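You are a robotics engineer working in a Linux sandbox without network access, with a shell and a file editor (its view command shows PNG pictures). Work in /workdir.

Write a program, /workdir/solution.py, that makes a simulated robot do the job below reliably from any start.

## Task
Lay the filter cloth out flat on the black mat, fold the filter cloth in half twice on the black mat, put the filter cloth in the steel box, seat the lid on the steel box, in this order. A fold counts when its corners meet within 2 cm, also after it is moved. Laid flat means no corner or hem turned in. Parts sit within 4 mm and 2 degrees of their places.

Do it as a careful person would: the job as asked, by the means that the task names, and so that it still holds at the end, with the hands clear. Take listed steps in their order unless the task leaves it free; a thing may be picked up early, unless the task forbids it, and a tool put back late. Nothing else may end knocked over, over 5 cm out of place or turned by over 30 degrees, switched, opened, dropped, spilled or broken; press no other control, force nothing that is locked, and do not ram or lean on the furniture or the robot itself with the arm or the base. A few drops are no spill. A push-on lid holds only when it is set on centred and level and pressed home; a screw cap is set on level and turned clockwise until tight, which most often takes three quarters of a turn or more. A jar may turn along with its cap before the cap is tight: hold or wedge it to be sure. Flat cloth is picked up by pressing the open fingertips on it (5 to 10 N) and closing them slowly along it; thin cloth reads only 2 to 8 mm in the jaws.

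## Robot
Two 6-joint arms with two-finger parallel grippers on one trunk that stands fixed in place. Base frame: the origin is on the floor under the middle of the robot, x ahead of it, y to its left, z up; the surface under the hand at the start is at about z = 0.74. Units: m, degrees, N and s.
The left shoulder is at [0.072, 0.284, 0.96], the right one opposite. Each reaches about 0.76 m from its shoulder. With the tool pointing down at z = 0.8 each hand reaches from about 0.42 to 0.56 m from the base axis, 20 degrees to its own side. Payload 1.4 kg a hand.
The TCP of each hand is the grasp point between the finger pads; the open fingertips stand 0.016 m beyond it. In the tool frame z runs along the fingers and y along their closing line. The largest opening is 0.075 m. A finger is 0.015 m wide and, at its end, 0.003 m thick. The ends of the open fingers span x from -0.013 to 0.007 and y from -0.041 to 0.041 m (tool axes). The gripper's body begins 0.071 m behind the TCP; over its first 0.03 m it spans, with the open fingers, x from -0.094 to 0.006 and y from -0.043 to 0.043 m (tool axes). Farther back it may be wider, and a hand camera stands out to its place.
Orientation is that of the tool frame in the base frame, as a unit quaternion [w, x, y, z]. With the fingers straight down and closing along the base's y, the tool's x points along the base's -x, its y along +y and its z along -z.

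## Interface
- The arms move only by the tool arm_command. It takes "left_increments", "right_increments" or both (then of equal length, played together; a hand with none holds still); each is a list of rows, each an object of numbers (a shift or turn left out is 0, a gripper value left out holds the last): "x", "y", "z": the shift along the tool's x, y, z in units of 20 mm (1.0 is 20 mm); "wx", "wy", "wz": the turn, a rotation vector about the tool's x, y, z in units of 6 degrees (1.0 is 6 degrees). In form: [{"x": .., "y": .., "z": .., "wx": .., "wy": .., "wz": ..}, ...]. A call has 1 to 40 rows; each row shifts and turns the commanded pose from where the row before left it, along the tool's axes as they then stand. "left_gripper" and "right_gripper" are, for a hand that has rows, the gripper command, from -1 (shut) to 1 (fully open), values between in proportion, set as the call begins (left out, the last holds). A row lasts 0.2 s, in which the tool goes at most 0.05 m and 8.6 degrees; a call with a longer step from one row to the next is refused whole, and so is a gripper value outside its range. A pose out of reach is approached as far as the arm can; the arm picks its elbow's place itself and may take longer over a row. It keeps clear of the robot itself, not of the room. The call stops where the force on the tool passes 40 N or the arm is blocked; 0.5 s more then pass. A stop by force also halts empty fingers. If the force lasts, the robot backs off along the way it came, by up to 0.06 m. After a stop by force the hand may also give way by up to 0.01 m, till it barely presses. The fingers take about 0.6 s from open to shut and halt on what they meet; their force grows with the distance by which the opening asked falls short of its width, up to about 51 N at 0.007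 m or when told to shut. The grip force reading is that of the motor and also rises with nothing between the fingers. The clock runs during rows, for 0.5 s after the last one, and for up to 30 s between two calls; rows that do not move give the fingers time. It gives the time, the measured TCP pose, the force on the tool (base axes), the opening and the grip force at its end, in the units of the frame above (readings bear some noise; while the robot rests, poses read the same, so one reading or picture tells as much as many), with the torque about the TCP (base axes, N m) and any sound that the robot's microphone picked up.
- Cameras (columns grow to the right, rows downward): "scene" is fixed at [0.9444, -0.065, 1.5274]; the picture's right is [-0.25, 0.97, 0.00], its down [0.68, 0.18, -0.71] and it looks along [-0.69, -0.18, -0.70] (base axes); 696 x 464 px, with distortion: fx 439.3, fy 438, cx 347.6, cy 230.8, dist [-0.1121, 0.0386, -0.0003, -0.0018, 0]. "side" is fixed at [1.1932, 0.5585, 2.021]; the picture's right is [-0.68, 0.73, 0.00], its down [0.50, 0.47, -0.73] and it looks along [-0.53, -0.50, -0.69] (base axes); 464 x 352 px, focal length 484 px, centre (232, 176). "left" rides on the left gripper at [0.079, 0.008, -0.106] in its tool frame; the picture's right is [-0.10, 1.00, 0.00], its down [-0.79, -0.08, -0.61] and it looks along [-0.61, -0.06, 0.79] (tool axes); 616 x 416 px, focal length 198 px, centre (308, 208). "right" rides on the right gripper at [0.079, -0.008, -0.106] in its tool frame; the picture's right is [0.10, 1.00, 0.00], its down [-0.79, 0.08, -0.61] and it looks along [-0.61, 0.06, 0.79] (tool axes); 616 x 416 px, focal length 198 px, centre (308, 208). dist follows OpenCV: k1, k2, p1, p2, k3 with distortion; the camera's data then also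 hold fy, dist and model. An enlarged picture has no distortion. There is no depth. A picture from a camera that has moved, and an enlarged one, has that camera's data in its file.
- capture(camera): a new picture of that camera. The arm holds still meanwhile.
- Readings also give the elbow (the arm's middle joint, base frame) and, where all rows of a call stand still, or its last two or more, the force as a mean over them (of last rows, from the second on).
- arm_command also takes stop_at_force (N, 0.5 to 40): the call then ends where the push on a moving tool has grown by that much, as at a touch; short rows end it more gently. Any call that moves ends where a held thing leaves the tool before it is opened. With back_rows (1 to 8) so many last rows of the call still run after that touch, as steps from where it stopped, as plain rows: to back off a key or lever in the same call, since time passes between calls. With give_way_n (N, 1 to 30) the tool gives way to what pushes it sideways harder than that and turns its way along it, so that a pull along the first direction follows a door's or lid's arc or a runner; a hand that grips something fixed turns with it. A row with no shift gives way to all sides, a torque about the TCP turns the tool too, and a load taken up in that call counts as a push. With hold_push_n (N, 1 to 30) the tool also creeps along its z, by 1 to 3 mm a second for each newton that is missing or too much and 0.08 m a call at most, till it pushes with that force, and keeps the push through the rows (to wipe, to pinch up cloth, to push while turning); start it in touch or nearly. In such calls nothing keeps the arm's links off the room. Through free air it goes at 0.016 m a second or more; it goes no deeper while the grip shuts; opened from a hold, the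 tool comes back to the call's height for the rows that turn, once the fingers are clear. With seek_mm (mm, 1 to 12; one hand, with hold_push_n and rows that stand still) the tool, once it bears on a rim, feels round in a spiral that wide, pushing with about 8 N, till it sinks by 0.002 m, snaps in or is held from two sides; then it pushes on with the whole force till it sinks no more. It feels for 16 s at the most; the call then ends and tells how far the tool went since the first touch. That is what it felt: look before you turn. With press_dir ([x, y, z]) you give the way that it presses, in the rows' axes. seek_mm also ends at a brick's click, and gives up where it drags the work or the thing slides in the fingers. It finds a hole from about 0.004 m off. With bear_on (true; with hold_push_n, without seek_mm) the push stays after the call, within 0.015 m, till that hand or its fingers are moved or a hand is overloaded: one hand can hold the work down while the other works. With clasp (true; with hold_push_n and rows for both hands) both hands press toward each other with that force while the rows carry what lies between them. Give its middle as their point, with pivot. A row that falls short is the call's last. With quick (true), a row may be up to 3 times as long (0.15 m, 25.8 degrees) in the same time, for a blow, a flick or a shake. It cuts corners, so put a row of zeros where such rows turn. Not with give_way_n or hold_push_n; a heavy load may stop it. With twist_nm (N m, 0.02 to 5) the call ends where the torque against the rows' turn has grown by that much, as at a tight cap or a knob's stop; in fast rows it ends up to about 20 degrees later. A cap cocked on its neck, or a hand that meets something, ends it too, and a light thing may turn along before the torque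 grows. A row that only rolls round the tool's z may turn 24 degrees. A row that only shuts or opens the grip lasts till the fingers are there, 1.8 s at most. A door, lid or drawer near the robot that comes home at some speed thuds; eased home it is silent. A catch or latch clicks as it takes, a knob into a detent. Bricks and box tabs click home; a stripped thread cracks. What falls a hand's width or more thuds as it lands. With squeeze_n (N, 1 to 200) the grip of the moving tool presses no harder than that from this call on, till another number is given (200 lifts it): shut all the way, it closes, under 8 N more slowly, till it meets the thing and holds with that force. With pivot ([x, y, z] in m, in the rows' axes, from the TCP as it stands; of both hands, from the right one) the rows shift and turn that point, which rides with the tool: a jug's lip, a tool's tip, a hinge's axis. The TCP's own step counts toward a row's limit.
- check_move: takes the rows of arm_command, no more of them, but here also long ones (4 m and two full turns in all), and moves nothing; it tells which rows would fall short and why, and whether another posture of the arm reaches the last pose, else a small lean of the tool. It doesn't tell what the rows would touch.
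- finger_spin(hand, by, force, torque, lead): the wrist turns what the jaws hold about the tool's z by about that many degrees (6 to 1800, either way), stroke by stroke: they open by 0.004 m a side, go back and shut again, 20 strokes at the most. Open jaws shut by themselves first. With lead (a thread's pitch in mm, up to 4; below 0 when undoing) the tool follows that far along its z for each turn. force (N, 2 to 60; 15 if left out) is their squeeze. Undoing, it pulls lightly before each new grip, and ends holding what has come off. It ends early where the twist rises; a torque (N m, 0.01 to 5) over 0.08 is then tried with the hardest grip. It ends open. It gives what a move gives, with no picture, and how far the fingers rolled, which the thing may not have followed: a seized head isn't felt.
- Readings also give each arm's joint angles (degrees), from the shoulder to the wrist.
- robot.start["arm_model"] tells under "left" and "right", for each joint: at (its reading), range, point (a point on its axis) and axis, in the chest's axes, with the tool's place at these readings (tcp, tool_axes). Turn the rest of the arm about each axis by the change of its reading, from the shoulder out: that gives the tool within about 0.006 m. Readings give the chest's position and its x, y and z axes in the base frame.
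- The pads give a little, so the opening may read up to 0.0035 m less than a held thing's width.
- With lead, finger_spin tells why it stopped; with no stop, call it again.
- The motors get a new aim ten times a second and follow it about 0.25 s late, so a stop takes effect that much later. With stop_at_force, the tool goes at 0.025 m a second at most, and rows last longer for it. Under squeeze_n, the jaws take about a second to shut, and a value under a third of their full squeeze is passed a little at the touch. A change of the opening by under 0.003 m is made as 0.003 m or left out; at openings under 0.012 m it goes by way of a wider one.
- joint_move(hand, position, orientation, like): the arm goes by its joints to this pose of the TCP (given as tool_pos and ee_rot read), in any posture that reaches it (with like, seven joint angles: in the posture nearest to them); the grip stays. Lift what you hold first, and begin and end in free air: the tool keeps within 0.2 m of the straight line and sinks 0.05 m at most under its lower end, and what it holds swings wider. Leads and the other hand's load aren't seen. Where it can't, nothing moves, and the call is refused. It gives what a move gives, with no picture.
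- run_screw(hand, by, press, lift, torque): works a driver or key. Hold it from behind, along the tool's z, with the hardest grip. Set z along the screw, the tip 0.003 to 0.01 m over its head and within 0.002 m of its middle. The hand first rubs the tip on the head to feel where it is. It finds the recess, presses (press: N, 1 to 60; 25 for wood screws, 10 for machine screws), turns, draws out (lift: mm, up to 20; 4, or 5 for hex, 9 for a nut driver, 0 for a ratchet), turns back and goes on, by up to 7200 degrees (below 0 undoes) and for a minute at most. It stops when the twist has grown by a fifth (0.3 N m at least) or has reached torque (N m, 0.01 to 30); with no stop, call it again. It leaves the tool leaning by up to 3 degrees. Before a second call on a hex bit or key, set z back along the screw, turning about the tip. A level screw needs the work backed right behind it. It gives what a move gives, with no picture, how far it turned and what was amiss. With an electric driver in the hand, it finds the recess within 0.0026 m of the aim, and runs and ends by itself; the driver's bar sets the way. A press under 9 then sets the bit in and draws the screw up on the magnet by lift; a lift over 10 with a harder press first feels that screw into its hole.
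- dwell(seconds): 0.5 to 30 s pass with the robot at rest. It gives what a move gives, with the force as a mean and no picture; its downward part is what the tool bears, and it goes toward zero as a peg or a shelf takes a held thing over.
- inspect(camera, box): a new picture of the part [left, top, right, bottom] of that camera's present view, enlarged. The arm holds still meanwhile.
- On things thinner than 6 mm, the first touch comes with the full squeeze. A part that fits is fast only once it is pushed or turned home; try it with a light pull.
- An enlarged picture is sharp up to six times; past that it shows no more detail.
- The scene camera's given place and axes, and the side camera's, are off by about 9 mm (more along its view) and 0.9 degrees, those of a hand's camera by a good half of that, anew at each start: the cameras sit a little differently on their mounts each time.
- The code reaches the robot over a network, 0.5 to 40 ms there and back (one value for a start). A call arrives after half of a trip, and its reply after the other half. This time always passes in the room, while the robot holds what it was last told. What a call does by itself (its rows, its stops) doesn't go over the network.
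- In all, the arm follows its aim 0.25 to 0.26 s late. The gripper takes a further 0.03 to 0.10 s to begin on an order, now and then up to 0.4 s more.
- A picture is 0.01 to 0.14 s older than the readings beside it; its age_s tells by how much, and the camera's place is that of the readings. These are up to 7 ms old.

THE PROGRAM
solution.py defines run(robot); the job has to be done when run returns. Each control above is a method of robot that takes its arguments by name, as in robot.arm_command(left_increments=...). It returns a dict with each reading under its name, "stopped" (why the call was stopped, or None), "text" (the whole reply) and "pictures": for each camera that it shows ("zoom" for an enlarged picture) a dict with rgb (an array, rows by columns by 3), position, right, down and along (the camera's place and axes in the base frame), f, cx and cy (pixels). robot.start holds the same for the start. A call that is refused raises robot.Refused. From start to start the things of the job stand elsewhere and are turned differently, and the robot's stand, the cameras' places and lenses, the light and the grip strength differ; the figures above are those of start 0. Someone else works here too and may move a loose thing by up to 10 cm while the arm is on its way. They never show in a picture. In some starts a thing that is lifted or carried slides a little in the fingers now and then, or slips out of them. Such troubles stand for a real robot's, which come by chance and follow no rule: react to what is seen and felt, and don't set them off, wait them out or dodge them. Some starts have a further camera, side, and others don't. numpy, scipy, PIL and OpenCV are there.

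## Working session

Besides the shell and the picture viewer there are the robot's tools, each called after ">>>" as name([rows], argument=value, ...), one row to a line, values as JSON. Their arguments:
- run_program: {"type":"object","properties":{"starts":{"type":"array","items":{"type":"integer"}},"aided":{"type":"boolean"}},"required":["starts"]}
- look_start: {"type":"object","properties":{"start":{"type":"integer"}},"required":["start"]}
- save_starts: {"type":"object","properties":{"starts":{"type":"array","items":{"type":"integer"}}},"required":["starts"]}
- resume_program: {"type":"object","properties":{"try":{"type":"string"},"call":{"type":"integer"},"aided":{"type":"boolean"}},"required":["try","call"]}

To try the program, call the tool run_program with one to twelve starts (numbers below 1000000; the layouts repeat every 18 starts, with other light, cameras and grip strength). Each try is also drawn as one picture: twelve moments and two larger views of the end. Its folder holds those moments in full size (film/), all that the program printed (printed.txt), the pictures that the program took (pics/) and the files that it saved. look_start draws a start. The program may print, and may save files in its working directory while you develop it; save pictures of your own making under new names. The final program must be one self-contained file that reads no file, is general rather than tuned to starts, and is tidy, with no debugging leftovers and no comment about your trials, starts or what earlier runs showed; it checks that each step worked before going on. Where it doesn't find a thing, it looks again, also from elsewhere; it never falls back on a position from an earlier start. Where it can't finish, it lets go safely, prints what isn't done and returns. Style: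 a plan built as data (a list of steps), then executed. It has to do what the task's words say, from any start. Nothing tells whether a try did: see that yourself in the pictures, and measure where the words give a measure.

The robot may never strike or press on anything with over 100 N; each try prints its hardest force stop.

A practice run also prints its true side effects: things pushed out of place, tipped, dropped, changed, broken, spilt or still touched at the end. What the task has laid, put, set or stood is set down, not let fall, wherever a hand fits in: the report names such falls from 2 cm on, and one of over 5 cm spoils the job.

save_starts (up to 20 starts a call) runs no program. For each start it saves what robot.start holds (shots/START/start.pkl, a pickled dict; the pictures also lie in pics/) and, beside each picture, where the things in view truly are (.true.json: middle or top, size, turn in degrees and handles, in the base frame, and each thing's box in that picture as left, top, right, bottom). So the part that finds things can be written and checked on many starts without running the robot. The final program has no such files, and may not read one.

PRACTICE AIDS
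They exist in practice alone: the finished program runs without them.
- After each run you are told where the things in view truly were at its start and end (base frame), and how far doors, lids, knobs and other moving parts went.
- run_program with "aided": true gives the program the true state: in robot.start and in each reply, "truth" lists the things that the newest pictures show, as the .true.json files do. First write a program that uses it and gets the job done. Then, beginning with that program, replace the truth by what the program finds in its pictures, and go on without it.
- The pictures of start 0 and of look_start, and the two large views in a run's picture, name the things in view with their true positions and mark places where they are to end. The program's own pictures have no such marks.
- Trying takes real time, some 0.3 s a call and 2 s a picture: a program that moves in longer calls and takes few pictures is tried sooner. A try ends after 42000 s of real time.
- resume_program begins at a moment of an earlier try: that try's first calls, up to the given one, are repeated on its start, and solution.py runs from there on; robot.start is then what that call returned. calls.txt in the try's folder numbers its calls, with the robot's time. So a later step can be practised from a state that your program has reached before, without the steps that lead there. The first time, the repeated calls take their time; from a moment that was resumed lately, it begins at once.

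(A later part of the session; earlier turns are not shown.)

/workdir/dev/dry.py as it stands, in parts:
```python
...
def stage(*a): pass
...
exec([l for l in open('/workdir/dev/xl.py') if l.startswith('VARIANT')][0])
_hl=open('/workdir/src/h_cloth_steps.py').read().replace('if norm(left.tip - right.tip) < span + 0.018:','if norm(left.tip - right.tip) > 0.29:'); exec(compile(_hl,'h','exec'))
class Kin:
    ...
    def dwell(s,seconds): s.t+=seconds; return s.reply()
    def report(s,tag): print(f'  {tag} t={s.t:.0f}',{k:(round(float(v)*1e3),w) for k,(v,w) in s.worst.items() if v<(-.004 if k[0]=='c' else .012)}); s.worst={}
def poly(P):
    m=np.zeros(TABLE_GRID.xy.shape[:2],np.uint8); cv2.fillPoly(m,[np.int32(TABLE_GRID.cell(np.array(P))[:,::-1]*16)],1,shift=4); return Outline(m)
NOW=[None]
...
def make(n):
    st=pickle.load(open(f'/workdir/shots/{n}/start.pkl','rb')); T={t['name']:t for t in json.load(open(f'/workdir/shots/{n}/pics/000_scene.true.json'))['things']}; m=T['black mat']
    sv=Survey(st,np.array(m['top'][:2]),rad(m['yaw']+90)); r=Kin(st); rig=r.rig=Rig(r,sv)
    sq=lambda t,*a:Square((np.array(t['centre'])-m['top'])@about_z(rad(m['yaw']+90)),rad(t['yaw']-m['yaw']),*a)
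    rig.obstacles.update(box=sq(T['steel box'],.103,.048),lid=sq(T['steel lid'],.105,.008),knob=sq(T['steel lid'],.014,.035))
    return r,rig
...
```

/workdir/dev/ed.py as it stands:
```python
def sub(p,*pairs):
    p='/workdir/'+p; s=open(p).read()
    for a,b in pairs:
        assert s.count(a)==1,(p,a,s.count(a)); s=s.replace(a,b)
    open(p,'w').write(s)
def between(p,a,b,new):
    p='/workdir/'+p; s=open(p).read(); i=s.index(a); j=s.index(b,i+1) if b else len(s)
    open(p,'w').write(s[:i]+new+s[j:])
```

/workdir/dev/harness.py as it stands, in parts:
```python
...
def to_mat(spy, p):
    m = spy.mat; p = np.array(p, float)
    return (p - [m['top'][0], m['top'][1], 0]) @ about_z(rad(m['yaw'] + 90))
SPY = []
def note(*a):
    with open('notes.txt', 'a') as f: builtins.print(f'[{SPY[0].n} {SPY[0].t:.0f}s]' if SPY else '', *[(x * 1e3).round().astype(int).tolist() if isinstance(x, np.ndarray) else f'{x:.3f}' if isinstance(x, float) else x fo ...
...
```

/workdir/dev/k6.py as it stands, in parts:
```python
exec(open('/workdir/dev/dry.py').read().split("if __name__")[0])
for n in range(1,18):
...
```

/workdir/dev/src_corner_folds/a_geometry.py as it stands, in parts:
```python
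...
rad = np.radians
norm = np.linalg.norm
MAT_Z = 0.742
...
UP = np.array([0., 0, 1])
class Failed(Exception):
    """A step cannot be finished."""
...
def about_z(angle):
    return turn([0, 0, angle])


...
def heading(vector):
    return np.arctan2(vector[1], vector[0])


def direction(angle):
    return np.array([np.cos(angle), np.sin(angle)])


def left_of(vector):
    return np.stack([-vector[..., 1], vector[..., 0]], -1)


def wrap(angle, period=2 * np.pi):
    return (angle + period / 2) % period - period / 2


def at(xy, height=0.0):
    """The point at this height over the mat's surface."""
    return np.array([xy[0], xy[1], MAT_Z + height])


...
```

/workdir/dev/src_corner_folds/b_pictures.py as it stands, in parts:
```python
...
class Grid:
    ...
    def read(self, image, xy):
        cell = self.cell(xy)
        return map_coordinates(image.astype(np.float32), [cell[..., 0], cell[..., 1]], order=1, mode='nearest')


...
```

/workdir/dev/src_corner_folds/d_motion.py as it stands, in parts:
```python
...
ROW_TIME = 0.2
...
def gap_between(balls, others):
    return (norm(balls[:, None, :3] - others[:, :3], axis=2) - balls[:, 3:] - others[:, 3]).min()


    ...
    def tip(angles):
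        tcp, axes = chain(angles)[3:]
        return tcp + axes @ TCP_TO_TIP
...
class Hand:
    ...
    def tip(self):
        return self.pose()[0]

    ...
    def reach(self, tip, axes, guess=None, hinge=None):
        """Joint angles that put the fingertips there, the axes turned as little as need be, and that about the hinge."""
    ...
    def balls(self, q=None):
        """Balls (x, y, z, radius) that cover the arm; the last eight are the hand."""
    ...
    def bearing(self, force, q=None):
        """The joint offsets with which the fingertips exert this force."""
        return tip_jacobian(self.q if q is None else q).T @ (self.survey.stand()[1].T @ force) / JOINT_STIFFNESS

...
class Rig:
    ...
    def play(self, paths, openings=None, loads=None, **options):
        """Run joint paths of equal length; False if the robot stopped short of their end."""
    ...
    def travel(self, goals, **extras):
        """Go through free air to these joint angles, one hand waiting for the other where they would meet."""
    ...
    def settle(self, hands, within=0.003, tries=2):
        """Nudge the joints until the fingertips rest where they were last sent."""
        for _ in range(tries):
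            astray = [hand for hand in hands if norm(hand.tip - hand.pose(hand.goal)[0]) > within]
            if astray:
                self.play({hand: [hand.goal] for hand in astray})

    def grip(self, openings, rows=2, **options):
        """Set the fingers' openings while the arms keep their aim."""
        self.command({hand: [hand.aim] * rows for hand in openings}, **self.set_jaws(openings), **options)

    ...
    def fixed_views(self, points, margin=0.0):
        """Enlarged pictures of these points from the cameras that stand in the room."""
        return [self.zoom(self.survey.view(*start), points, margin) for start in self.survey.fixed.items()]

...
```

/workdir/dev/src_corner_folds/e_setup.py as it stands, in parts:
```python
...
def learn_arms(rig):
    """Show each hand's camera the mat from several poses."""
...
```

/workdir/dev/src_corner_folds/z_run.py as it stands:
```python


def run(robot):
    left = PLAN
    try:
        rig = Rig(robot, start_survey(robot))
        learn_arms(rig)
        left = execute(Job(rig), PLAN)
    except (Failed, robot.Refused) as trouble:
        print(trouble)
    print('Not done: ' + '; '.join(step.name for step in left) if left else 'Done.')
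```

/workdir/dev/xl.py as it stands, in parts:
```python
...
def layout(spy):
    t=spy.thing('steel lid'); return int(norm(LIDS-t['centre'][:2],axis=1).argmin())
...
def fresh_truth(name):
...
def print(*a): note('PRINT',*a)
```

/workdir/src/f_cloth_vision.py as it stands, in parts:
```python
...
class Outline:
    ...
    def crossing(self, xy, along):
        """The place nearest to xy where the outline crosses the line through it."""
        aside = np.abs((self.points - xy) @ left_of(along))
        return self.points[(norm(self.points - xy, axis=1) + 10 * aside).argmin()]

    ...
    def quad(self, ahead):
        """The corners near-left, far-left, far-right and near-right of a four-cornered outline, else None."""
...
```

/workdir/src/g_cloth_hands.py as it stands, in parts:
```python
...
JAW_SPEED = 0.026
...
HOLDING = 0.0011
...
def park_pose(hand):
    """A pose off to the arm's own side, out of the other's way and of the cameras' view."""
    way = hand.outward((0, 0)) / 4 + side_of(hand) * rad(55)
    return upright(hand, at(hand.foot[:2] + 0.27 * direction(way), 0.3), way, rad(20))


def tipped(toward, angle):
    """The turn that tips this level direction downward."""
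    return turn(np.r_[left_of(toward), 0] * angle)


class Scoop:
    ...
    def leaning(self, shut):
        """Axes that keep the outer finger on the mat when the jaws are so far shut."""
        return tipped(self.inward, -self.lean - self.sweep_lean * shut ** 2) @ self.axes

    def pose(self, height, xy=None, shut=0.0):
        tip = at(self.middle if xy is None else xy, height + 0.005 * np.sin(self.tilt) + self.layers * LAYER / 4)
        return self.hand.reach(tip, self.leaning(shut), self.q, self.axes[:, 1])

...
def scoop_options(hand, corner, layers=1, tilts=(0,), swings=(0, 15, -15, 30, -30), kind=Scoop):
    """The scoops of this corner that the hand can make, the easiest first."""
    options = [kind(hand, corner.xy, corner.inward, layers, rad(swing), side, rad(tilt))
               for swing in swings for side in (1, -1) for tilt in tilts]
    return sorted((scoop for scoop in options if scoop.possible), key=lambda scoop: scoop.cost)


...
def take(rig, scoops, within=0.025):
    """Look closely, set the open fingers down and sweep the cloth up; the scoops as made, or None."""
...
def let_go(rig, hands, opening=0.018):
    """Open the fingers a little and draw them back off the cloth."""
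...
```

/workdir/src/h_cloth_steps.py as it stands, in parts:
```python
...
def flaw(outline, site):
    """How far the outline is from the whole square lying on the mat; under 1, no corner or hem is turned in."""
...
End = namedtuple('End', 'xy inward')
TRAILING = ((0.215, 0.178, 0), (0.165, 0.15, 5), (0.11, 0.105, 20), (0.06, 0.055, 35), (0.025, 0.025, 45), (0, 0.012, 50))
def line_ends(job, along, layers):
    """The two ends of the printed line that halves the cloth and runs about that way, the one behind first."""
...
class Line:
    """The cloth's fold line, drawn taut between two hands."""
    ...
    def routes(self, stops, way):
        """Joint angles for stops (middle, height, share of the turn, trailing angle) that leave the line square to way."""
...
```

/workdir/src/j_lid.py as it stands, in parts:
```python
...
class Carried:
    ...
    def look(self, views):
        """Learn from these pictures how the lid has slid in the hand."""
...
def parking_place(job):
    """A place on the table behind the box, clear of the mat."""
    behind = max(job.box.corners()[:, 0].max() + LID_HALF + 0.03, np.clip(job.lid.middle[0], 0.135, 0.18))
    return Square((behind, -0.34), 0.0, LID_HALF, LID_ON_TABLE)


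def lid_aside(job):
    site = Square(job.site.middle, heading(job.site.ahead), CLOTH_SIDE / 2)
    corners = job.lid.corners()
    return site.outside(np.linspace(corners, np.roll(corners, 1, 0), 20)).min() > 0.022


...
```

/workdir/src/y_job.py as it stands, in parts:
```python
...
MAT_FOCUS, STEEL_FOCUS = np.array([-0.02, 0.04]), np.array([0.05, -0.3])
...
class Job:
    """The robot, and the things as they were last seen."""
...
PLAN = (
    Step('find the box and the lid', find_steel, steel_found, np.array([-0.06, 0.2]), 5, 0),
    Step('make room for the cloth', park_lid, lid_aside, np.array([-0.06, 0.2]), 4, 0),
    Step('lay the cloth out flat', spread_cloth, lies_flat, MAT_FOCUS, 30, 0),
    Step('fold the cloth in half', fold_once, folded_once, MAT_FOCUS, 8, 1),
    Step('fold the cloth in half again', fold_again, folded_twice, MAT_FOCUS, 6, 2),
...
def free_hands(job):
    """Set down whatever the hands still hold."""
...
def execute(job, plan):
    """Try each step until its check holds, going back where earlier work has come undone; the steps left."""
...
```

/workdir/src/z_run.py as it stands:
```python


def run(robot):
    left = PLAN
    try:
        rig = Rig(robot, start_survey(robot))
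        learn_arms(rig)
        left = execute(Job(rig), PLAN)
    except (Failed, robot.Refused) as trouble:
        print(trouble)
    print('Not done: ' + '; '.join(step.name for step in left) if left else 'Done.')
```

View /workdir/dev/t.png

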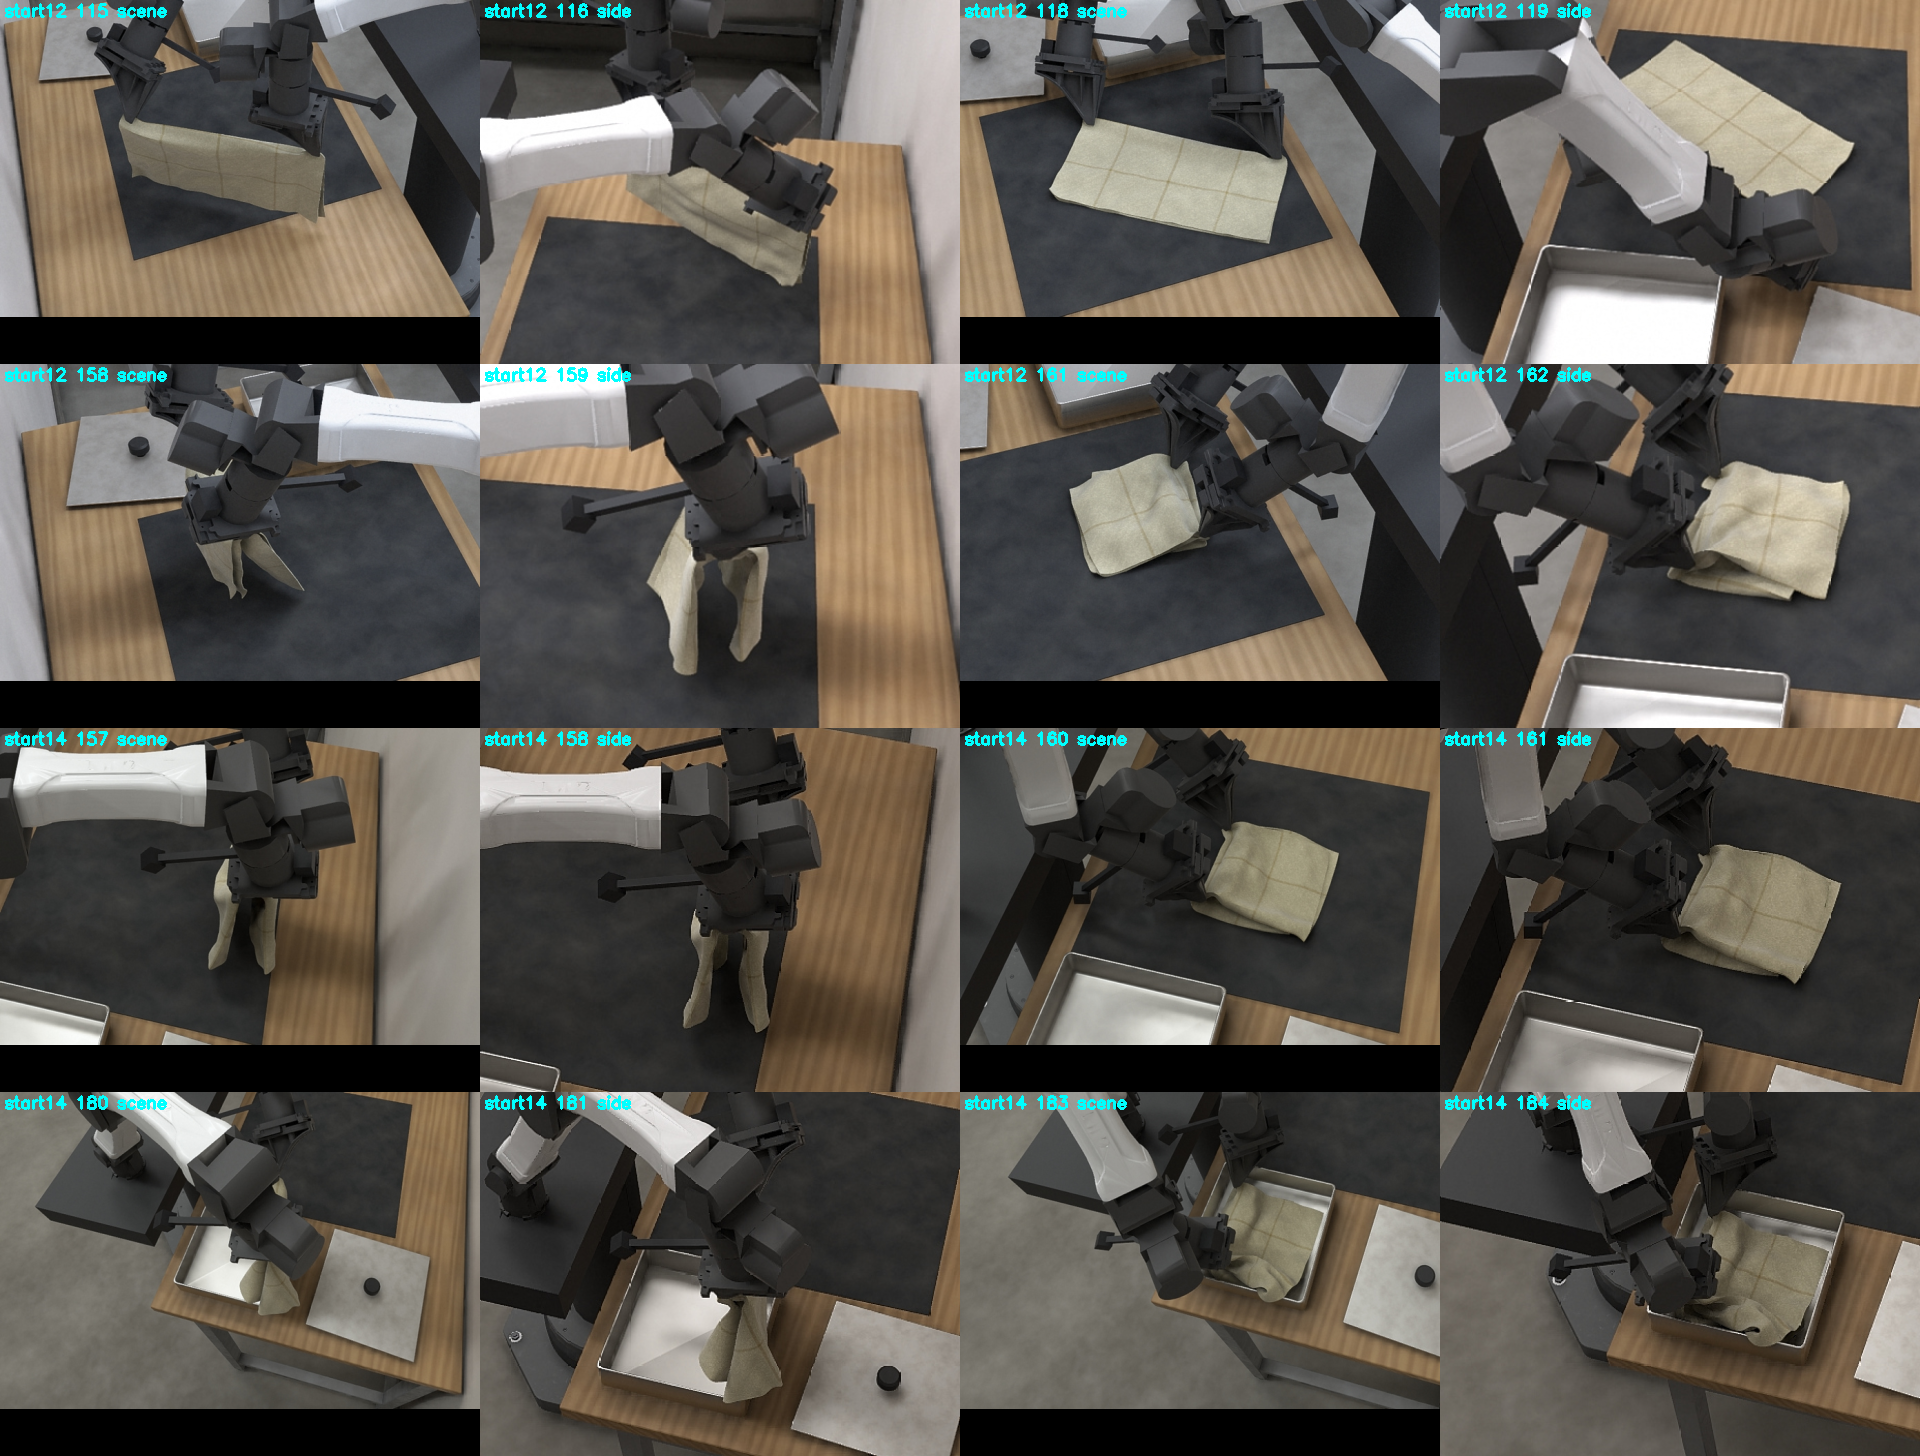

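```bash
cd /workdir; ls runs | grep -e ^01[2-6]; for r in runs/013* runs/014* runs/015*; do echo == $r; grep -v -e 'out of reach' -e anchor $r/notes.txt 2>/dev/null | tail -22 | cut -c1-230; done | head -120
```

```text
012_start1
012_start10
012_start12
012_start13
012_start14
012_start17
012_start2
012_start4
012_start5
012_start7
012_start8
012_start9
013_start17
014_start17
015_start17
016_start17
== runs/013_start17
[82 0s] [-174, 194] [-176, -121]
[86 128s] press l face 45 tilt 0 lean -0.9 z-2.0 off -5,-2 F13 | press r face -45 tilt 0 lean 2.4 z-0.9 off -3,1 F16 |
[94 134s]    held l w21 z50 pinch 29 tool [[-8, 1, 0], [-2, 58, 49]]
[96 134s]    held r w27 z50 pinch 33 tool [[-1, -1, 0], [-21, -1, -26]]
[103 145s] press l face 0 tilt 0 lean -0.5 z-2.3 off -2,-3 F12 |
[109 150s]    held l w21 z48 pinch 25 tool [[42, 102, 38], [54, -123, 48]]
== runs/014_start17
[82 0s] [-174, 194] [-176, -121]
[84 124s] 1 1.200 0.032
[86 126s] 2 1.000 0.035
[88 128s] 4 1.400 0.031
[92 136s] press l face 45 tilt 0 lean 2.0 z-2.8 off -6,-3 F13 | press r face -45 tilt 0 lean 2.5 z-0.8 off -3,0 F15 |
[95 138s] swept w2.1 drift 1 of 24 z-2.7 lean 9.8 w9.9 drift -4 of 29 z-1.8 lean 7.6
[100 140s]    held l w23 z50 pinch 11 tool [[-6, 1, -12], [-4, 49, 37]]
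[102 140s]    held r w25 z46 pinch 14 tool [[-2, -3, 0], [3, -2, -16]]
[107 144s]    end l w302 z70 pinch 16 tool [[-2, 21, 59], [-11, 21, 66]]
[112 148s] == area 0.0515 open 0.510 top 0.763 [[-180, 196, 1], [-177, -116, 1], [-192, -119, 21], [-188, 191, 8]]
== runs/015_start17
[82 0s] [-174, 194] [-176, -121]
[86 128s] press l face 45 tilt 0 lean 4.2 z-1.1 off -3,-1 F10 | press r face -45 tilt 0 lean 4.8 z0.4 off -1,1 F10 |
[88 128s] compliance [8, -4, 2] [-1, 1, -1]
[88 128s] compliance [8, 6, 2] [-1, -2, -2]
[89 129s] preload drift 1 z-0.9 lean 4.6 drift -0 z0.5 lean 4.9
[90 133s] swept w2.7 drift 33 of 25 z0.0 lean 15.5 w2.5 drift 42 of 25 z2.5 lean 16.8
[95 134s]    held l w27 z49 pinch 51 tool [[0, 0, -5], [-5, 0, -20]]
[97 134s]    held r w25 z48 pinch 62 tool [[-2, -2, 0], [-10, -2, -25]]
[105 143s] == area 0.0492 open 0.490 top 0.764 [[-171, 193, 1], [-150, -105, 3], [-149, -117, 16], [-165, 183, 18]]
```

```bash
cd /workdir
cat > dev/x14.py <<'E'
def experiment(spy,rig,resumed):
    import time as T
    note('wall',int(T.time())); spy.dwell(seconds=4); note('wall',int(T.time()))
E
python3 dev/build.py dev/x14.py
```

```text
(no output)
```

>>> run_program(starts=[1], aided=true)

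```text
start 1: the program ran to its end; ended at 5 s after 1 calls; force stops 0; side effects: none; picture: runs/022_start1/film.png
truly, at the start (base frame, m): filter cloth middle [0.336, 0.196, 0.759], its own corners [[0.384, 0.274, 0.742], [0.355, 0.116, 0.743], [0.354, 0.059, 0.743], [0.232, 0.208, 0.741]], 28% lying open; black mat top [0.43, -0.07, 0.742], turned -90.0 degrees; cloth box top [0.33, -0.387, 0.744], turned -90.0 degrees; steel lid middle [0.659, -0.388, 0.757], turned -176.0 degrees; steel box middle [0.33, -0.387, 0.765], turned -90.0 degrees
truly, at the end (base frame, m): filter cloth middle [0.336, 0.196, 0.759], its own corners [[0.384, 0.274, 0.742], [0.355, 0.116, 0.743], [0.354, 0.059, 0.743], [0.232, 0.208, 0.741]], 28% lying open; black mat top [0.43, -0.07, 0.742], turned -90.0 degrees; cloth box top [0.33, -0.387, 0.744], turned -90.0 degrees; steel lid middle [0.659, -0.388, 0.757], turned -176.0 degrees; steel box middle [0.33, -0.387, 0.765], turned -90.0 degrees
```

>>> run_program(starts=[2], aided=true)

```text
start 2: the program ran to its end; ended at 5 s after 1 calls; force stops 0; side effects: none; picture: runs/023_start2/film.png
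truly, at the start (base frame, m): filter cloth middle [0.433, 0.255, 0.755], its own corners [[0.466, 0.332, 0.743], [0.505, 0.214, 0.741], [0.466, 0.142, 0.741], [0.308, 0.277, 0.741]], 27% lying open; black mat top [0.53, -0.07, 0.742], turned -90.0 degrees; cloth box top [0.43, -0.387, 0.744], turned -90.0 degrees; steel lid middle [0.683, -0.403, 0.757], turned -106.0 degrees; steel box middle [0.43, -0.387, 0.765], turned -90.0 degrees
truly, at the end (base frame, m): filter cloth middle [0.433, 0.255, 0.755], its own corners [[0.466, 0.332, 0.743], [0.505, 0.214, 0.741], [0.466, 0.142, 0.741], [0.308, 0.277, 0.741]], 27% lying open; black mat top [0.53, -0.07, 0.742], turned -90.0 degrees; cloth box top [0.43, -0.387, 0.744], turned -90.0 degrees; steel lid middle [0.683, -0.403, 0.757], turned -106.0 degrees; steel box middle [0.43, -0.387, 0.765], turned -90.0 degrees
```

```bash
cd /workdir; cat runs/022*/notes.txt runs/023*/notes.txt
```

```text
[0 0s] wall 1798488598
[1 5s] wall 1798488607
[0 0s] wall 1798488655
[1 5s] wall 1798488667
```

```bash
cd /workdir; cat > dev/x15.py <<'E'
exec_x13=None
def flat_truth(job):
    t=fresh_truth('filter cloth'); C=to_mat(SPY[0],t['own_corners']); D=np.sort([norm(C[i]-C[j]) for i in range(4) for j in range(i)])
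    note('flaw',float(flaw(job.cloth,job.site)))
    return t['lies_open']>=.97 and D[0]>.3 and job.cloth.quad(job.site.ahead) is not None
def attempt(job,name,act,focus,look=True):
    note('####',name,1); ok=True
    try: act(job)
    except (Failed,job.rig.robot.Refused) as e: print(f'{name}: {e}'); ok=False
    if look or not ok: free_hands(job); job.look(focus)
    return ok
def corners_now():
    return to_mat(SPY[0],fresh_truth('filter cloth')['own_corners'])-[0,0,MAT_Z]
def pinch_trials(job,trials):
    rig=job.rig; hand=rig.left
    end=line_ends(job,direction(rad(-110)),2)[0]; b=end.inward; l=left_of(b)
    rig.travel({rig.right:park_pose(rig.right)})
    for off,press,opening,inset,tilt in trials:
        class P(LinePinch):
            def place(s): s.middle=s.pinch=s.xy+inset*s.bisector; s.lean,s.opening=0.0,opening
        xy=job.cloth.crossing(end.xy+off*l,b)
        opts=[s for s in scoop_options(hand,End(xy,b),2,(tilt,),(90,),P) if direction(s.facing)@b>0]
        if not opts: note('no pose',off); continue
        s=opts[0]; s.press=press
        rig.travel({hand:s.pose(.05)},openings={hand:opening})
        C0=corners_now(); F=np.array([np.r_[l,0],np.r_[b,0],UP]).T; order=np.lexsort((C0[:,2],(C0[:,:2]-end.xy)@l<0))
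        rig.line({hand:[s.pose(.012)]},rows=3); rig.settle([hand],.002)
        rig.line({hand:[s.pose(-.001)]},speed=.03,loads={hand:hand.bearing(-2*UP)})
        rig.play({hand:[hand.q]*3},loads={hand:hand.bearing(-press*UP)})
        z0,f0,at0=hand.tip[2]-MAT_Z,hand.force[2],(hand.tip[:2]-xy)@b
        rig.grip({hand:0.0},rows=int(opening/JAW_SPEED/ROW_TIME)+3,squeeze_n=45)
        here=hand.tip[:2]; w=hand.width; C1=corners_now()
        rig.line({hand:[s.pose(.05,here)]},speed=.08)
        n=SPY[0].n+1; rig.fixed_views([hand.tip-.03*UP],.07); C2=corners_now()
        note('TRIAL',f'off{off*1e3:.0f} press{press} open{opening*1e3:.0f} inset{inset*1e3:.0f}({at0*1e3:.0f}) tilt{np.degrees(s.tilt):.0f} z{z0*1e3:.1f} F{f0:.0f} w{w*1e4:.0f}/{hand.width*1e4:.0f} pic{n}','hem',((C0-np.r_[xy,0])@F)[order][:,1:],'closed',((C1-C0)@F)[order][:,0],'lifted',((C2-C0)@F)[order][:,0])
        rig.line({hand:[s.pose(.002,here)]},speed=.08,loads={hand:hand.bearing(-2.5*UP)})
        rig.grip({hand:opening+.004},rows=5)
        rig.line({hand:[s.pose(.05,here)]},speed=.1)
def lay_trials(job,trials):
    rig,site=job.rig,job.site
    ends=line_ends(job,direction(rad(-110)),2)
    s=min(scoop_options(rig.left,ends[0],2,(0,),(0,),LineScoop),key=lambda s:abs(wrap(s.facing)))
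    t=min(scoop_options(rig.right,ends[1],2,(0,),(90,),LinePinch),key=lambda s:-gap_between(s.balls,s.hand.balls(s.q)*0+9)*0+abs(wrap(s.facing-rad(57)-RIGHT_FLIP*np.pi)))
    note('gap',gap_between(s.balls,t.balls))
    grips=take(rig,[s,t],.015)
    if not grips: raise Failed('not taken')
    line=Line(grips); way=-site.ahead; end=site.xy(-.10,-.02)
    def go(stops,pitch,roll,speed):
        turned=wrap(heading(way)+np.pi/2-line.heading,np.pi); routes={g.hand:[g.hand.q] for g in grips}
        for xy,h,share,ps,rs in stops:
            along=direction(line.heading+share*turned)
            for g,side in zip(grips,(1,-1)):
                axes=tipped(way,rad(rs*(roll if side>0 else 45)))@about_z(share*turned)@tipped(g.bisector,-rad(pitch)*ps*(side>0))@g.leaning(1-ps*(pitch>0))
                routes[g.hand].append(g.hand.reach(at(xy+side*line.span/2*along,h),axes,routes[g.hand][-1]))
        if not rig.line({h:r[1:] for h,r in routes.items()},speed) or min(h.width for h in rig.hands)<HOLDING: raise Failed('lost')
    def angles():
        A=rig.left.pose()[1]; u=np.r_[left_of(way),0]; x=A[:,0]*np.sign(A[0,0])
        return f'pitch{np.degrees(np.arcsin(abs(A[:,2]@u))):.0f} roll{np.degrees(np.arctan2(x[2],x[0])):.0f}'
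    for k,(pitch,roll,drag) in enumerate(trials):
        top=end-(.2+drag)*way
        if k==0:
            go([(line.middle+sh*(top-line.middle),rise*.18,sh,ps,0) for sh,rise,ps in ((0,.3,.6),(0,.55,1),(.1,.8,1),(.4,1,1),(1,1,1))],pitch,roll,.14)
            line.span+=.02; go([(top,.18,1,1,0)],pitch,roll,.05); line.span=norm(rig.left.tip-rig.right.tip)+.004
        else: go([(end-.08*way,.12,1,1,.3),(end-.15*way,.18,1,1,0),(top,.18,1,1,0)],pitch,roll,.2)
        note('LAY',pitch,roll,drag,angles()); stage('hanging',grips,.15)
        go([(end-back*way,h,1,1,rs) for back,h,rs in ((.15+drag,.15,.1),(.095+drag,.105,.4),(.05+drag,.06,.8),(.02+drag/2,.04,1),(.005,.03,1))],pitch,roll,.12)
        note('   ',angles()); stage('laid',grips,.15)
    go([(end,.014,1,.5,.8)],pitch,roll,.05); stage('down',grips,.15)
    let_go(rig,rig.hands)
RIGHT_FLIP=0
PT=[[(0,12,.03,.016,0),(.05,22,.03,.016,0),(-.05,12,.03,.003,0),(.1,22,.06,.016,0),(-.1,5,.03,.005,35),(0,12,.03,.005,35)],
    [(0,22,.03,.016,0),(.05,12,.03,.003,0),(-.05,12,.06,.016,0),(.1,5,.03,.003,20),(-.1,22,.03,.003,0),(0,12,.045,.0,0)],
    [(0,5,.03,.005,35),(.05,12,.03,.0,0),(-.05,22,.03,.016,0),(.1,12,.045,.008,20),(-.1,12,.02,.01,0),(0,22,.06,.01,0)]]
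LT=[[(50,45,.08),(70,45,.08),(50,20,.08),(50,70,.08),(50,45,.0)],[(70,30,.08),(35,45,.08),(0,45,.08),(70,45,.0),(70,45,.08)],[(35,45,.08),(50,0,.08),(50,45,.04),(85,20,.08),(50,45,.08)]]
def experiment(spy,rig,resumed):
    global TIME_LIMIT
    TIME_LIMIT=170
    n=layout(spy); k=[1,2,4,5,7,8,10,12,13,14,15,17,3,6,9,11,16,0].index(n); note(n,k)
    learn_arms(rig); job=Job(rig)
    if execute(job,PLAN[:2]+(PLAN[2]._replace(check=flat_truth),)): return
    if not attempt(job,'fold the cloth in half',fold_once,MAT_FOCUS): return
    if k%2: attempt(job,'fold the cloth in half again',lambda job:lay_trials(job,LT[k//2%3]),MAT_FOCUS)
    else: attempt(job,'fold the cloth in half again',lambda job:pinch_trials(job,PT[k//2%3]),MAT_FOCUS)
E
cat > dev/dry15.py <<'E'
import sys
__name__='x'; exec(open('/workdir/dev/dry.py').read()); exec(open('/workdir/dev/x15.py').read())
def note(*a): print('    ',*a) if a[0] in('gap','LAY','no pose','   ') else None
corners_now=lambda:np.zeros((4,3)); SPY=[type('S',(),dict(n=0))]
for n in (1,2,12):
  for RIGHT_FLIP in (0,1):
    r,rig=make(n); job=Job(rig); site=job.site; h=.159; print(n,RIGHT_FLIP); job.box,job.lid=rig.obstacles['box'],rig.obstacles['lid']; job.look(MAT_FOCUS)
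    way=direction(rad(-123)); end=np.maximum(site.xy(-0.02, 0.01), -0.025)+.08*way; l=left_of(way)*h
    job.cloth=NOW[0]=poly([end+l,end-l,end-l-way*h,end+l-way*h])
    if not RIGHT_FLIP: pinch_trials(job,PT[0]); r.report('pt'); job.look(MAT_FOCUS)
    lay_trials(job,LT[n%3][:3]); r.report('lt')
E
python3 dev/dry15.py 2>&1 | cut -c1-300
```

```text
1 0
     no pose 0.05
     no pose 0.1
  pt t=67 {}
     gap -0.03090829352091236
     LAY 70 30 0.08 pitch73 roll2
         pitch69 roll25
     LAY 35 45 0.08 pitch44 roll17
         pitch40 roll46
     LAY 0 45 0.08 pitch25 roll32
         pitch12 roll49
  lt t=116 {'arms': (-33, 'touch_down/take [34. 45. 75. 60.  0. 23.]')}
1 1
     gap -0.03090829352091236
     LAY 70 30 0.08 pitch73 roll2
         pitch69 roll25
     LAY 35 45 0.08 pitch44 roll17
         pitch40 roll46
     LAY 0 45 0.08 pitch24 roll28
         pitch12 roll49
  lt t=48 {'arms': (-33, 'touch_down/take [34. 45. 75. 60.  0. 23.]')}
2 0
     no pose 0
     no pose 0.05
     no pose 0.1
     no pose 0
  pt t=38 {}
     gap -0.020028132531756324
     LAY 35 45 0.08 pitch40 roll24
         pitch36 roll46
     LAY 50 0 0.08 pitch51 roll15
         pitch52 roll9
     LAY 50 45 0.04 pitch52 roll10
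         pitch47 roll40
  lt t=87 {'arms': (-22, 'touch_down/take [30. 60. 47. 73.  0. 27.]')}
2 1
     gap -0.020028132531756324
     LAY 35 45 0.08 pitch40 roll24
         pitch36 roll46
     LAY 50 0 0.08 pitch51 roll15
         pitch52 roll9
     LAY 50 45 0.04 pitch52 roll10
         pitch47 roll40
  lt t=48 {'arms': (-22, 'touch_down/take [30. 60. 47. 73.  0. 27.]')}
12 0
     no pose 0.05
     no pose 0.1
  pt t=68 {}
     gap -0.029868413486719002
     LAY 50 45 0.08 pitch57 roll9
         pitch52 roll41
     LAY 70 45 0.08 pitch75 roll2
         pitch64 roll35
     LAY 50 20 0.08 pitch57 roll9
         pitch55 roll21
  lt t=116 {'arms': (-33, 'touch_down/take [38. 55. 56. 68. -0. 19.]')}
12 1
     gap -0.029868413486719002
     LAY 50 45 0.08 pitch57 roll9
         pitch52 roll41
     LAY 70 45 0.08 pitch75 roll2
         pitch64 roll35
     LAY 50 20 0.08 pitch57 roll9
         pitch55 roll21
  lt t=47 {'arms': (-33, 'touch_down/take [38. 55. 56. 68. -0. 19.]')}
```

```bash
cd /workdir; cat > dev/k7.py <<'E'
import sys
__name__='x'; exec(open('/workdir/dev/dry.py').read())
for n in (1,7,12,8,2,9,6):
  for deg in (-123,-112,-102,-92):
    r,rig=make(n); job=Job(rig); site=job.site; h=.159; job.box,job.lid=rig.obstacles['box'],rig.obstacles['lid']
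    if not lid_aside(job): rig.obstacles['lid']=parking_place(job); rig.obstacles.pop('knob')
    way=direction(rad(deg)); mid=np.maximum(site.xy(-0.02, 0.01), -0.025); end=mid+.08*way
    ends=[End(site.xy(0,h),-site.left),End(site.xy(0,-h),site.left)]
    g=[min(scoop_options(hand,e,1,(0,),(90,),LinePinch),key=lambda s:abs(wrap(s.facing+np.pi/2))) for hand,e in zip(rig.hands,ends)]
    line=Line(g); R=line.routes([(line.middle,.1,.1,0)]+[(end-b*way,z,1,t) for b,z,t in TRAILING],way)
    gaps=[gap_between(rig.left.balls(a),rig.right.balls(b)) for a,b in zip(R[rig.left],R[rig.right])][1:]
    def ang(hand,q):
        A=hand.pose(q)[1]; u=np.r_[left_of(way),0]; return (round(np.degrees(np.arcsin(-A[:,2]@np.r_[way,0]))),round(np.degrees(np.arcsin(A[:,1]@u))))
    out=f'{n} {deg} gap {min(gaps)*1e3:.0f} L{[ang(rig.left,R[rig.left][k]) for k in (1,3,6)]} R{[ang(rig.right,R[rig.right][k]) for k in (1,3,6)]}'
    for tilt in (20,30):
        e2=[End(end-h*way,way),End(end,-way)]; S=[[s for s in scoop_options(hand,e,2,(tilt,),(90,),LinePinch) if direction(s.facing)@e.inward>0] for hand,e in zip(rig.hands,e2)]
        out+=f' | t{tilt}: '+(f'{gap_between(S[0][0].balls,S[1][0].balls)*1e3:.0f} {np.degrees([S[0][0].tilt,S[1][0].tilt]).round()}' if all(S) else str([len(s) for s in S]))
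    print(out)
E
python3 dev/k7.py
```

```text
1 -123 gap 46 L[(0, 0), (20, 0), (29, 9)] R[(32, 0), (21, 0), (50, 0)] | t20: -14 [20. 20.] | t30: 28 [30. 30.]
1 -112 gap 38 L[(0, 0), (20, 0), (22, 6)] R[(30, -2), (25, 1), (50, 0)] | t20: -14 [20. 20.] | t30: 28 [30. 30.]
1 -102 gap 30 L[(0, 0), (20, 0), (16, 0)] R[(28, -3), (27, 0), (50, 0)] | t20: -14 [20. 20.] | t30: 28 [30. 30.]
1 -92 gap 5 L[(0, 0), (18, 0), (13, -4)] R[(24, -4), (27, 0), (50, 0)] | t20: -14 [20. 20.] | t30: 28 [30. 30.]
7 -123 gap 21 L[(0, 0), (20, 0), (37, 7)] R[(41, 7), (20, -2), (51, -4)] | t20: -14 [20. 20.] | t30: 28 [30. 30.]
7 -112 gap 2 L[(0, 0), (20, 0), (35, 5)] R[(42, 1), (23, -10), (54, -10)] | t20: -14 [20. 20.] | t30: 28 [30. 30.]
7 -102 gap 1 L[(0, 0), (20, 0), (32, 1)] R[(41, -4), (25, -17), (57, -15)] | t20: -14 [20. 20.] | t30: 28 [30. 30.]
7 -92 gap -27 L[(0, 0), (20, 0), (30, -1)] R[(39, -8), (26, -23), (60, -17)] | t20: -14 [20. 20.] | t30: 28 [30. 30.]
12 -123 gap 35 L[(0, 0), (20, 0), (37, 6)] R[(38, -1), (25, 1), (44, -1)] | t20: -14 [20. 20.] | t30: 28 [30. 30.]
12 -112 gap 39 L[(0, 0), (20, 0), (31, 5)] R[(37, -3), (29, 1), (50, 0)] | t20: -14 [20. 20.] | t30: 28 [30. 30.]
12 -102 gap 31 L[(0, 0), (20, 0), (27, 2)] R[(33, -5), (30, 0), (50, 0)] | t20: -14 [20. 20.] | t30: 28 [30. 30.]
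12 -92 gap 14 L[(0, 0), (20, 0), (23, 0)] R[(29, -6), (30, 0), (49, 0)] | t20: -14 [20. 20.] | t30: 28 [30. 30.]
8 -123 gap 22 L[(0, 0), (20, 0), (40, 6)] R[(43, 7), (21, -3), (51, -4)] | t20: -14 [20. 20.] | t30: 28 [30. 30.]
8 -112 gap 6 L[(0, 0), (20, 0), (38, 4)] R[(44, 1), (24, -10), (54, -11)] | t20: -14 [20. 20.] | t30: 28 [30. 30.]
8 -102 gap -1 L[(0, 0), (20, 0), (34, 1)] R[(43, -3), (26, -17), (57, -15)] | t20: -14 [20. 20.] | t30: 28 [30. 30.]
8 -92 gap -27 L[(0, 0), (20, 0), (31, 0)] R[(40, -7), (28, -23), (60, -17)] | t20: -14 [20. 20.] | t30: 28 [30. 30.]
2 -123 gap 41 L[(0, 0), (20, 0), (45, 0)] R[(39, -4), (30, 1), (44, -1)] | t20: [0, 1] | t30: [0, 1]
2 -112 gap 37 L[(0, 0), (20, 0), (35, 0)] R[(36, -6), (31, 0), (50, 0)] | t20: [0, 1] | t30: [0, 1]
2 -102 gap 23 L[(0, 0), (19, 0), (25, 1)] R[(31, -7), (31, -1), (49, 0)] | t20: -14 [20. 20.] | t30: 28 [30. 30.]
2 -92 gap -8 L[(0, 0), (15, -1), (14, 1)] R[(26, -7), (26, -2), (49, 0)] | t20: -14 [20. 20.] | t30: 28 [30. 30.]
9 -123 gap 40 L[(0, 0), (20, 0), (50, 0)] R[(54, 8), (29, -3), (52, -5)] | t20: -14 [20. 20.] | t30: [0, 1]
9 -112 gap 12 L[(0, 0), (20, 0), (47, 0)] R[(55, 5), (32, -10), (55, -11)] | t20: -14 [20. 20.] | t30: 28 [30. 30.]
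9 -102 gap -11 L[(0, 0), (20, 0), (39, 0)] R[(52, 2), (34, -16), (58, -15)] | t20: -14 [20. 20.] | t30: 28 [30. 30.]
9 -92 gap -27 L[(0, 0), (20, 0), (30, 1)] R[(48, -1), (35, -20), (61, -18)] | t20: -14 [20. 20.] | t30: 28 [30. 30.]
6 -123 gap 21 L[(0, 0), (20, 0), (37, 7)] R[(41, 7), (20, -2), (51, -3)] | t20: -14 [20. 20.] | t30: 28 [30. 30.]
6 -112 gap 3 L[(0, 0), (20, 0), (35, 5)] R[(42, 1), (23, -10), (54, -10)] | t20: -14 [20. 20.] | t30: 28 [30. 30.]
6 -102 gap 1 L[(0, 0), (20, 0), (32, 1)] R[(41, -3), (25, -17), (57, -14)] | t20: -14 [20. 20.] | t30: 28 [30. 30.]
6 -92 gap -27 L[(0, 0), (20, 0), (30, -1)] R[(39, -8), (26, -23), (60, -17)] | t20: -14 [20. 20.] | t30: 28 [30. 30.]
```

```bash
cd /workdir; python3 - <<'E'
exec(open('/workdir/dev/ed.py').read())
sub('src/h_cloth_steps.py',("direction(rad(-123))","direction(rad(-115))"))
between('dev/x15.py','PT=[','LT=[','''PT=[[(0,12,.03,.016,30),(-.05,22,.03,.016,30),(-.1,12,.03,.004,30),(.04,22,.03,.016,0),(-.025,5,.03,.007,30),(-.075,12,.06,.016,0)],
    [(0,22,.03,.016,0),(-.05,5,.03,.004,30),(-.1,22,.06,.016,30),(.04,12,.03,.003,0),(-.025,12,.03,.002,42),(-.075,12,.02,.01,30)],
    [(0,5,.03,.005,42),(-.05,12,.03,.0,0),(-.1,12,.03,.016,0),(.04,12,.045,.008,30),(-.025,22,.03,.004,30),(-.075,2,.03,.003,20)]]
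''')
sub('dev/x15.py',("if direction(s.facing)@b>0]\n","if direction(s.facing)@b>0] or scoop_options(hand,End(xy,b),2,(0,),(90,),P)\n"),
("t=min(scoop_options(rig.right,ends[1],2,(0,),(90,),LinePinch),key=lambda s:-gap_between(s.balls,s.hand.balls(s.q)*0+9)*0+abs(wrap(s.facing-rad(57)-RIGHT_FLIP*np.pi)))","t=min(scoop_options(rig.right,ends[1],2,(28,),(90,),LinePinch),key=lambda s:abs(wrap(s.facing-rad(57))))"),
("tilt{np.degrees(s.tilt):.0f} z","tilt{np.degrees(s.tilt)*np.sign(direction(s.facing)@b):.0f} z"))
sub('dev/dry15.py',("rad(-123)","rad(-115)"),("(0,1):","(0,):"),("(1,2,12)","(1,2,7,12)"))
E
python3 dev/dry15.py 2>&1 | cut -c1-300; python3 dev/build.py dev/x15.py
```

```text
1 0
  pt t=98 {}
     gap 0.04150451317506207
     LAY 70 30 0.08 pitch66 roll0
         pitch63 roll21
     LAY 35 45 0.08 pitch39 roll10
         pitch36 roll42
     LAY 0 45 0.08 pitch19 roll25
         pitch11 roll47
  lt t=152 {'crowdl': (-5, 'go/lay_trials 26 [-32.  39. 147. -68.  -9.  38.]')}
2 0
     no pose 0
     no pose 0.04
  pt t=68 {}
     gap 0.04037268213979764
     LAY 35 45 0.08 pitch33 roll18
         pitch31 roll43
     LAY 50 0 0.08 pitch44 roll9
         pitch45 roll9
     LAY 50 45 0.04 pitch45 roll9
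         pitch42 roll36
  lt t=122 {'crowdl': (-6, 'go/lay_trials 26 [-23.  49. 135. -77. -22.  45.]')}
7 0
  pt t=97 {}
     gap 0.04206490342717806
     LAY 70 30 0.08 pitch70 roll1
         pitch67 roll23
     LAY 35 45 0.08 pitch40 roll11
         pitch39 roll43
     LAY 0 45 0.08 pitch18 roll25
         pitch12 roll45
  lt t=151 {}
12 0
  pt t=99 {}
     gap 0.04206490342717806
     LAY 50 45 0.08 pitch52 roll4
         pitch49 roll36
     LAY 70 45 0.08 pitch69 roll-0
         pitch62 roll30
     LAY 50 20 0.08 pitch52 roll4
         pitch53 roll20
  lt t=153 {}
```

```bash
cd /workdir; sed -i 's/k=\[1,2,4,5,7/k=[1,2,5,4,7/' dev/x15.py; python3 dev/build.py dev/x15.py
```

```text
(no output)
```

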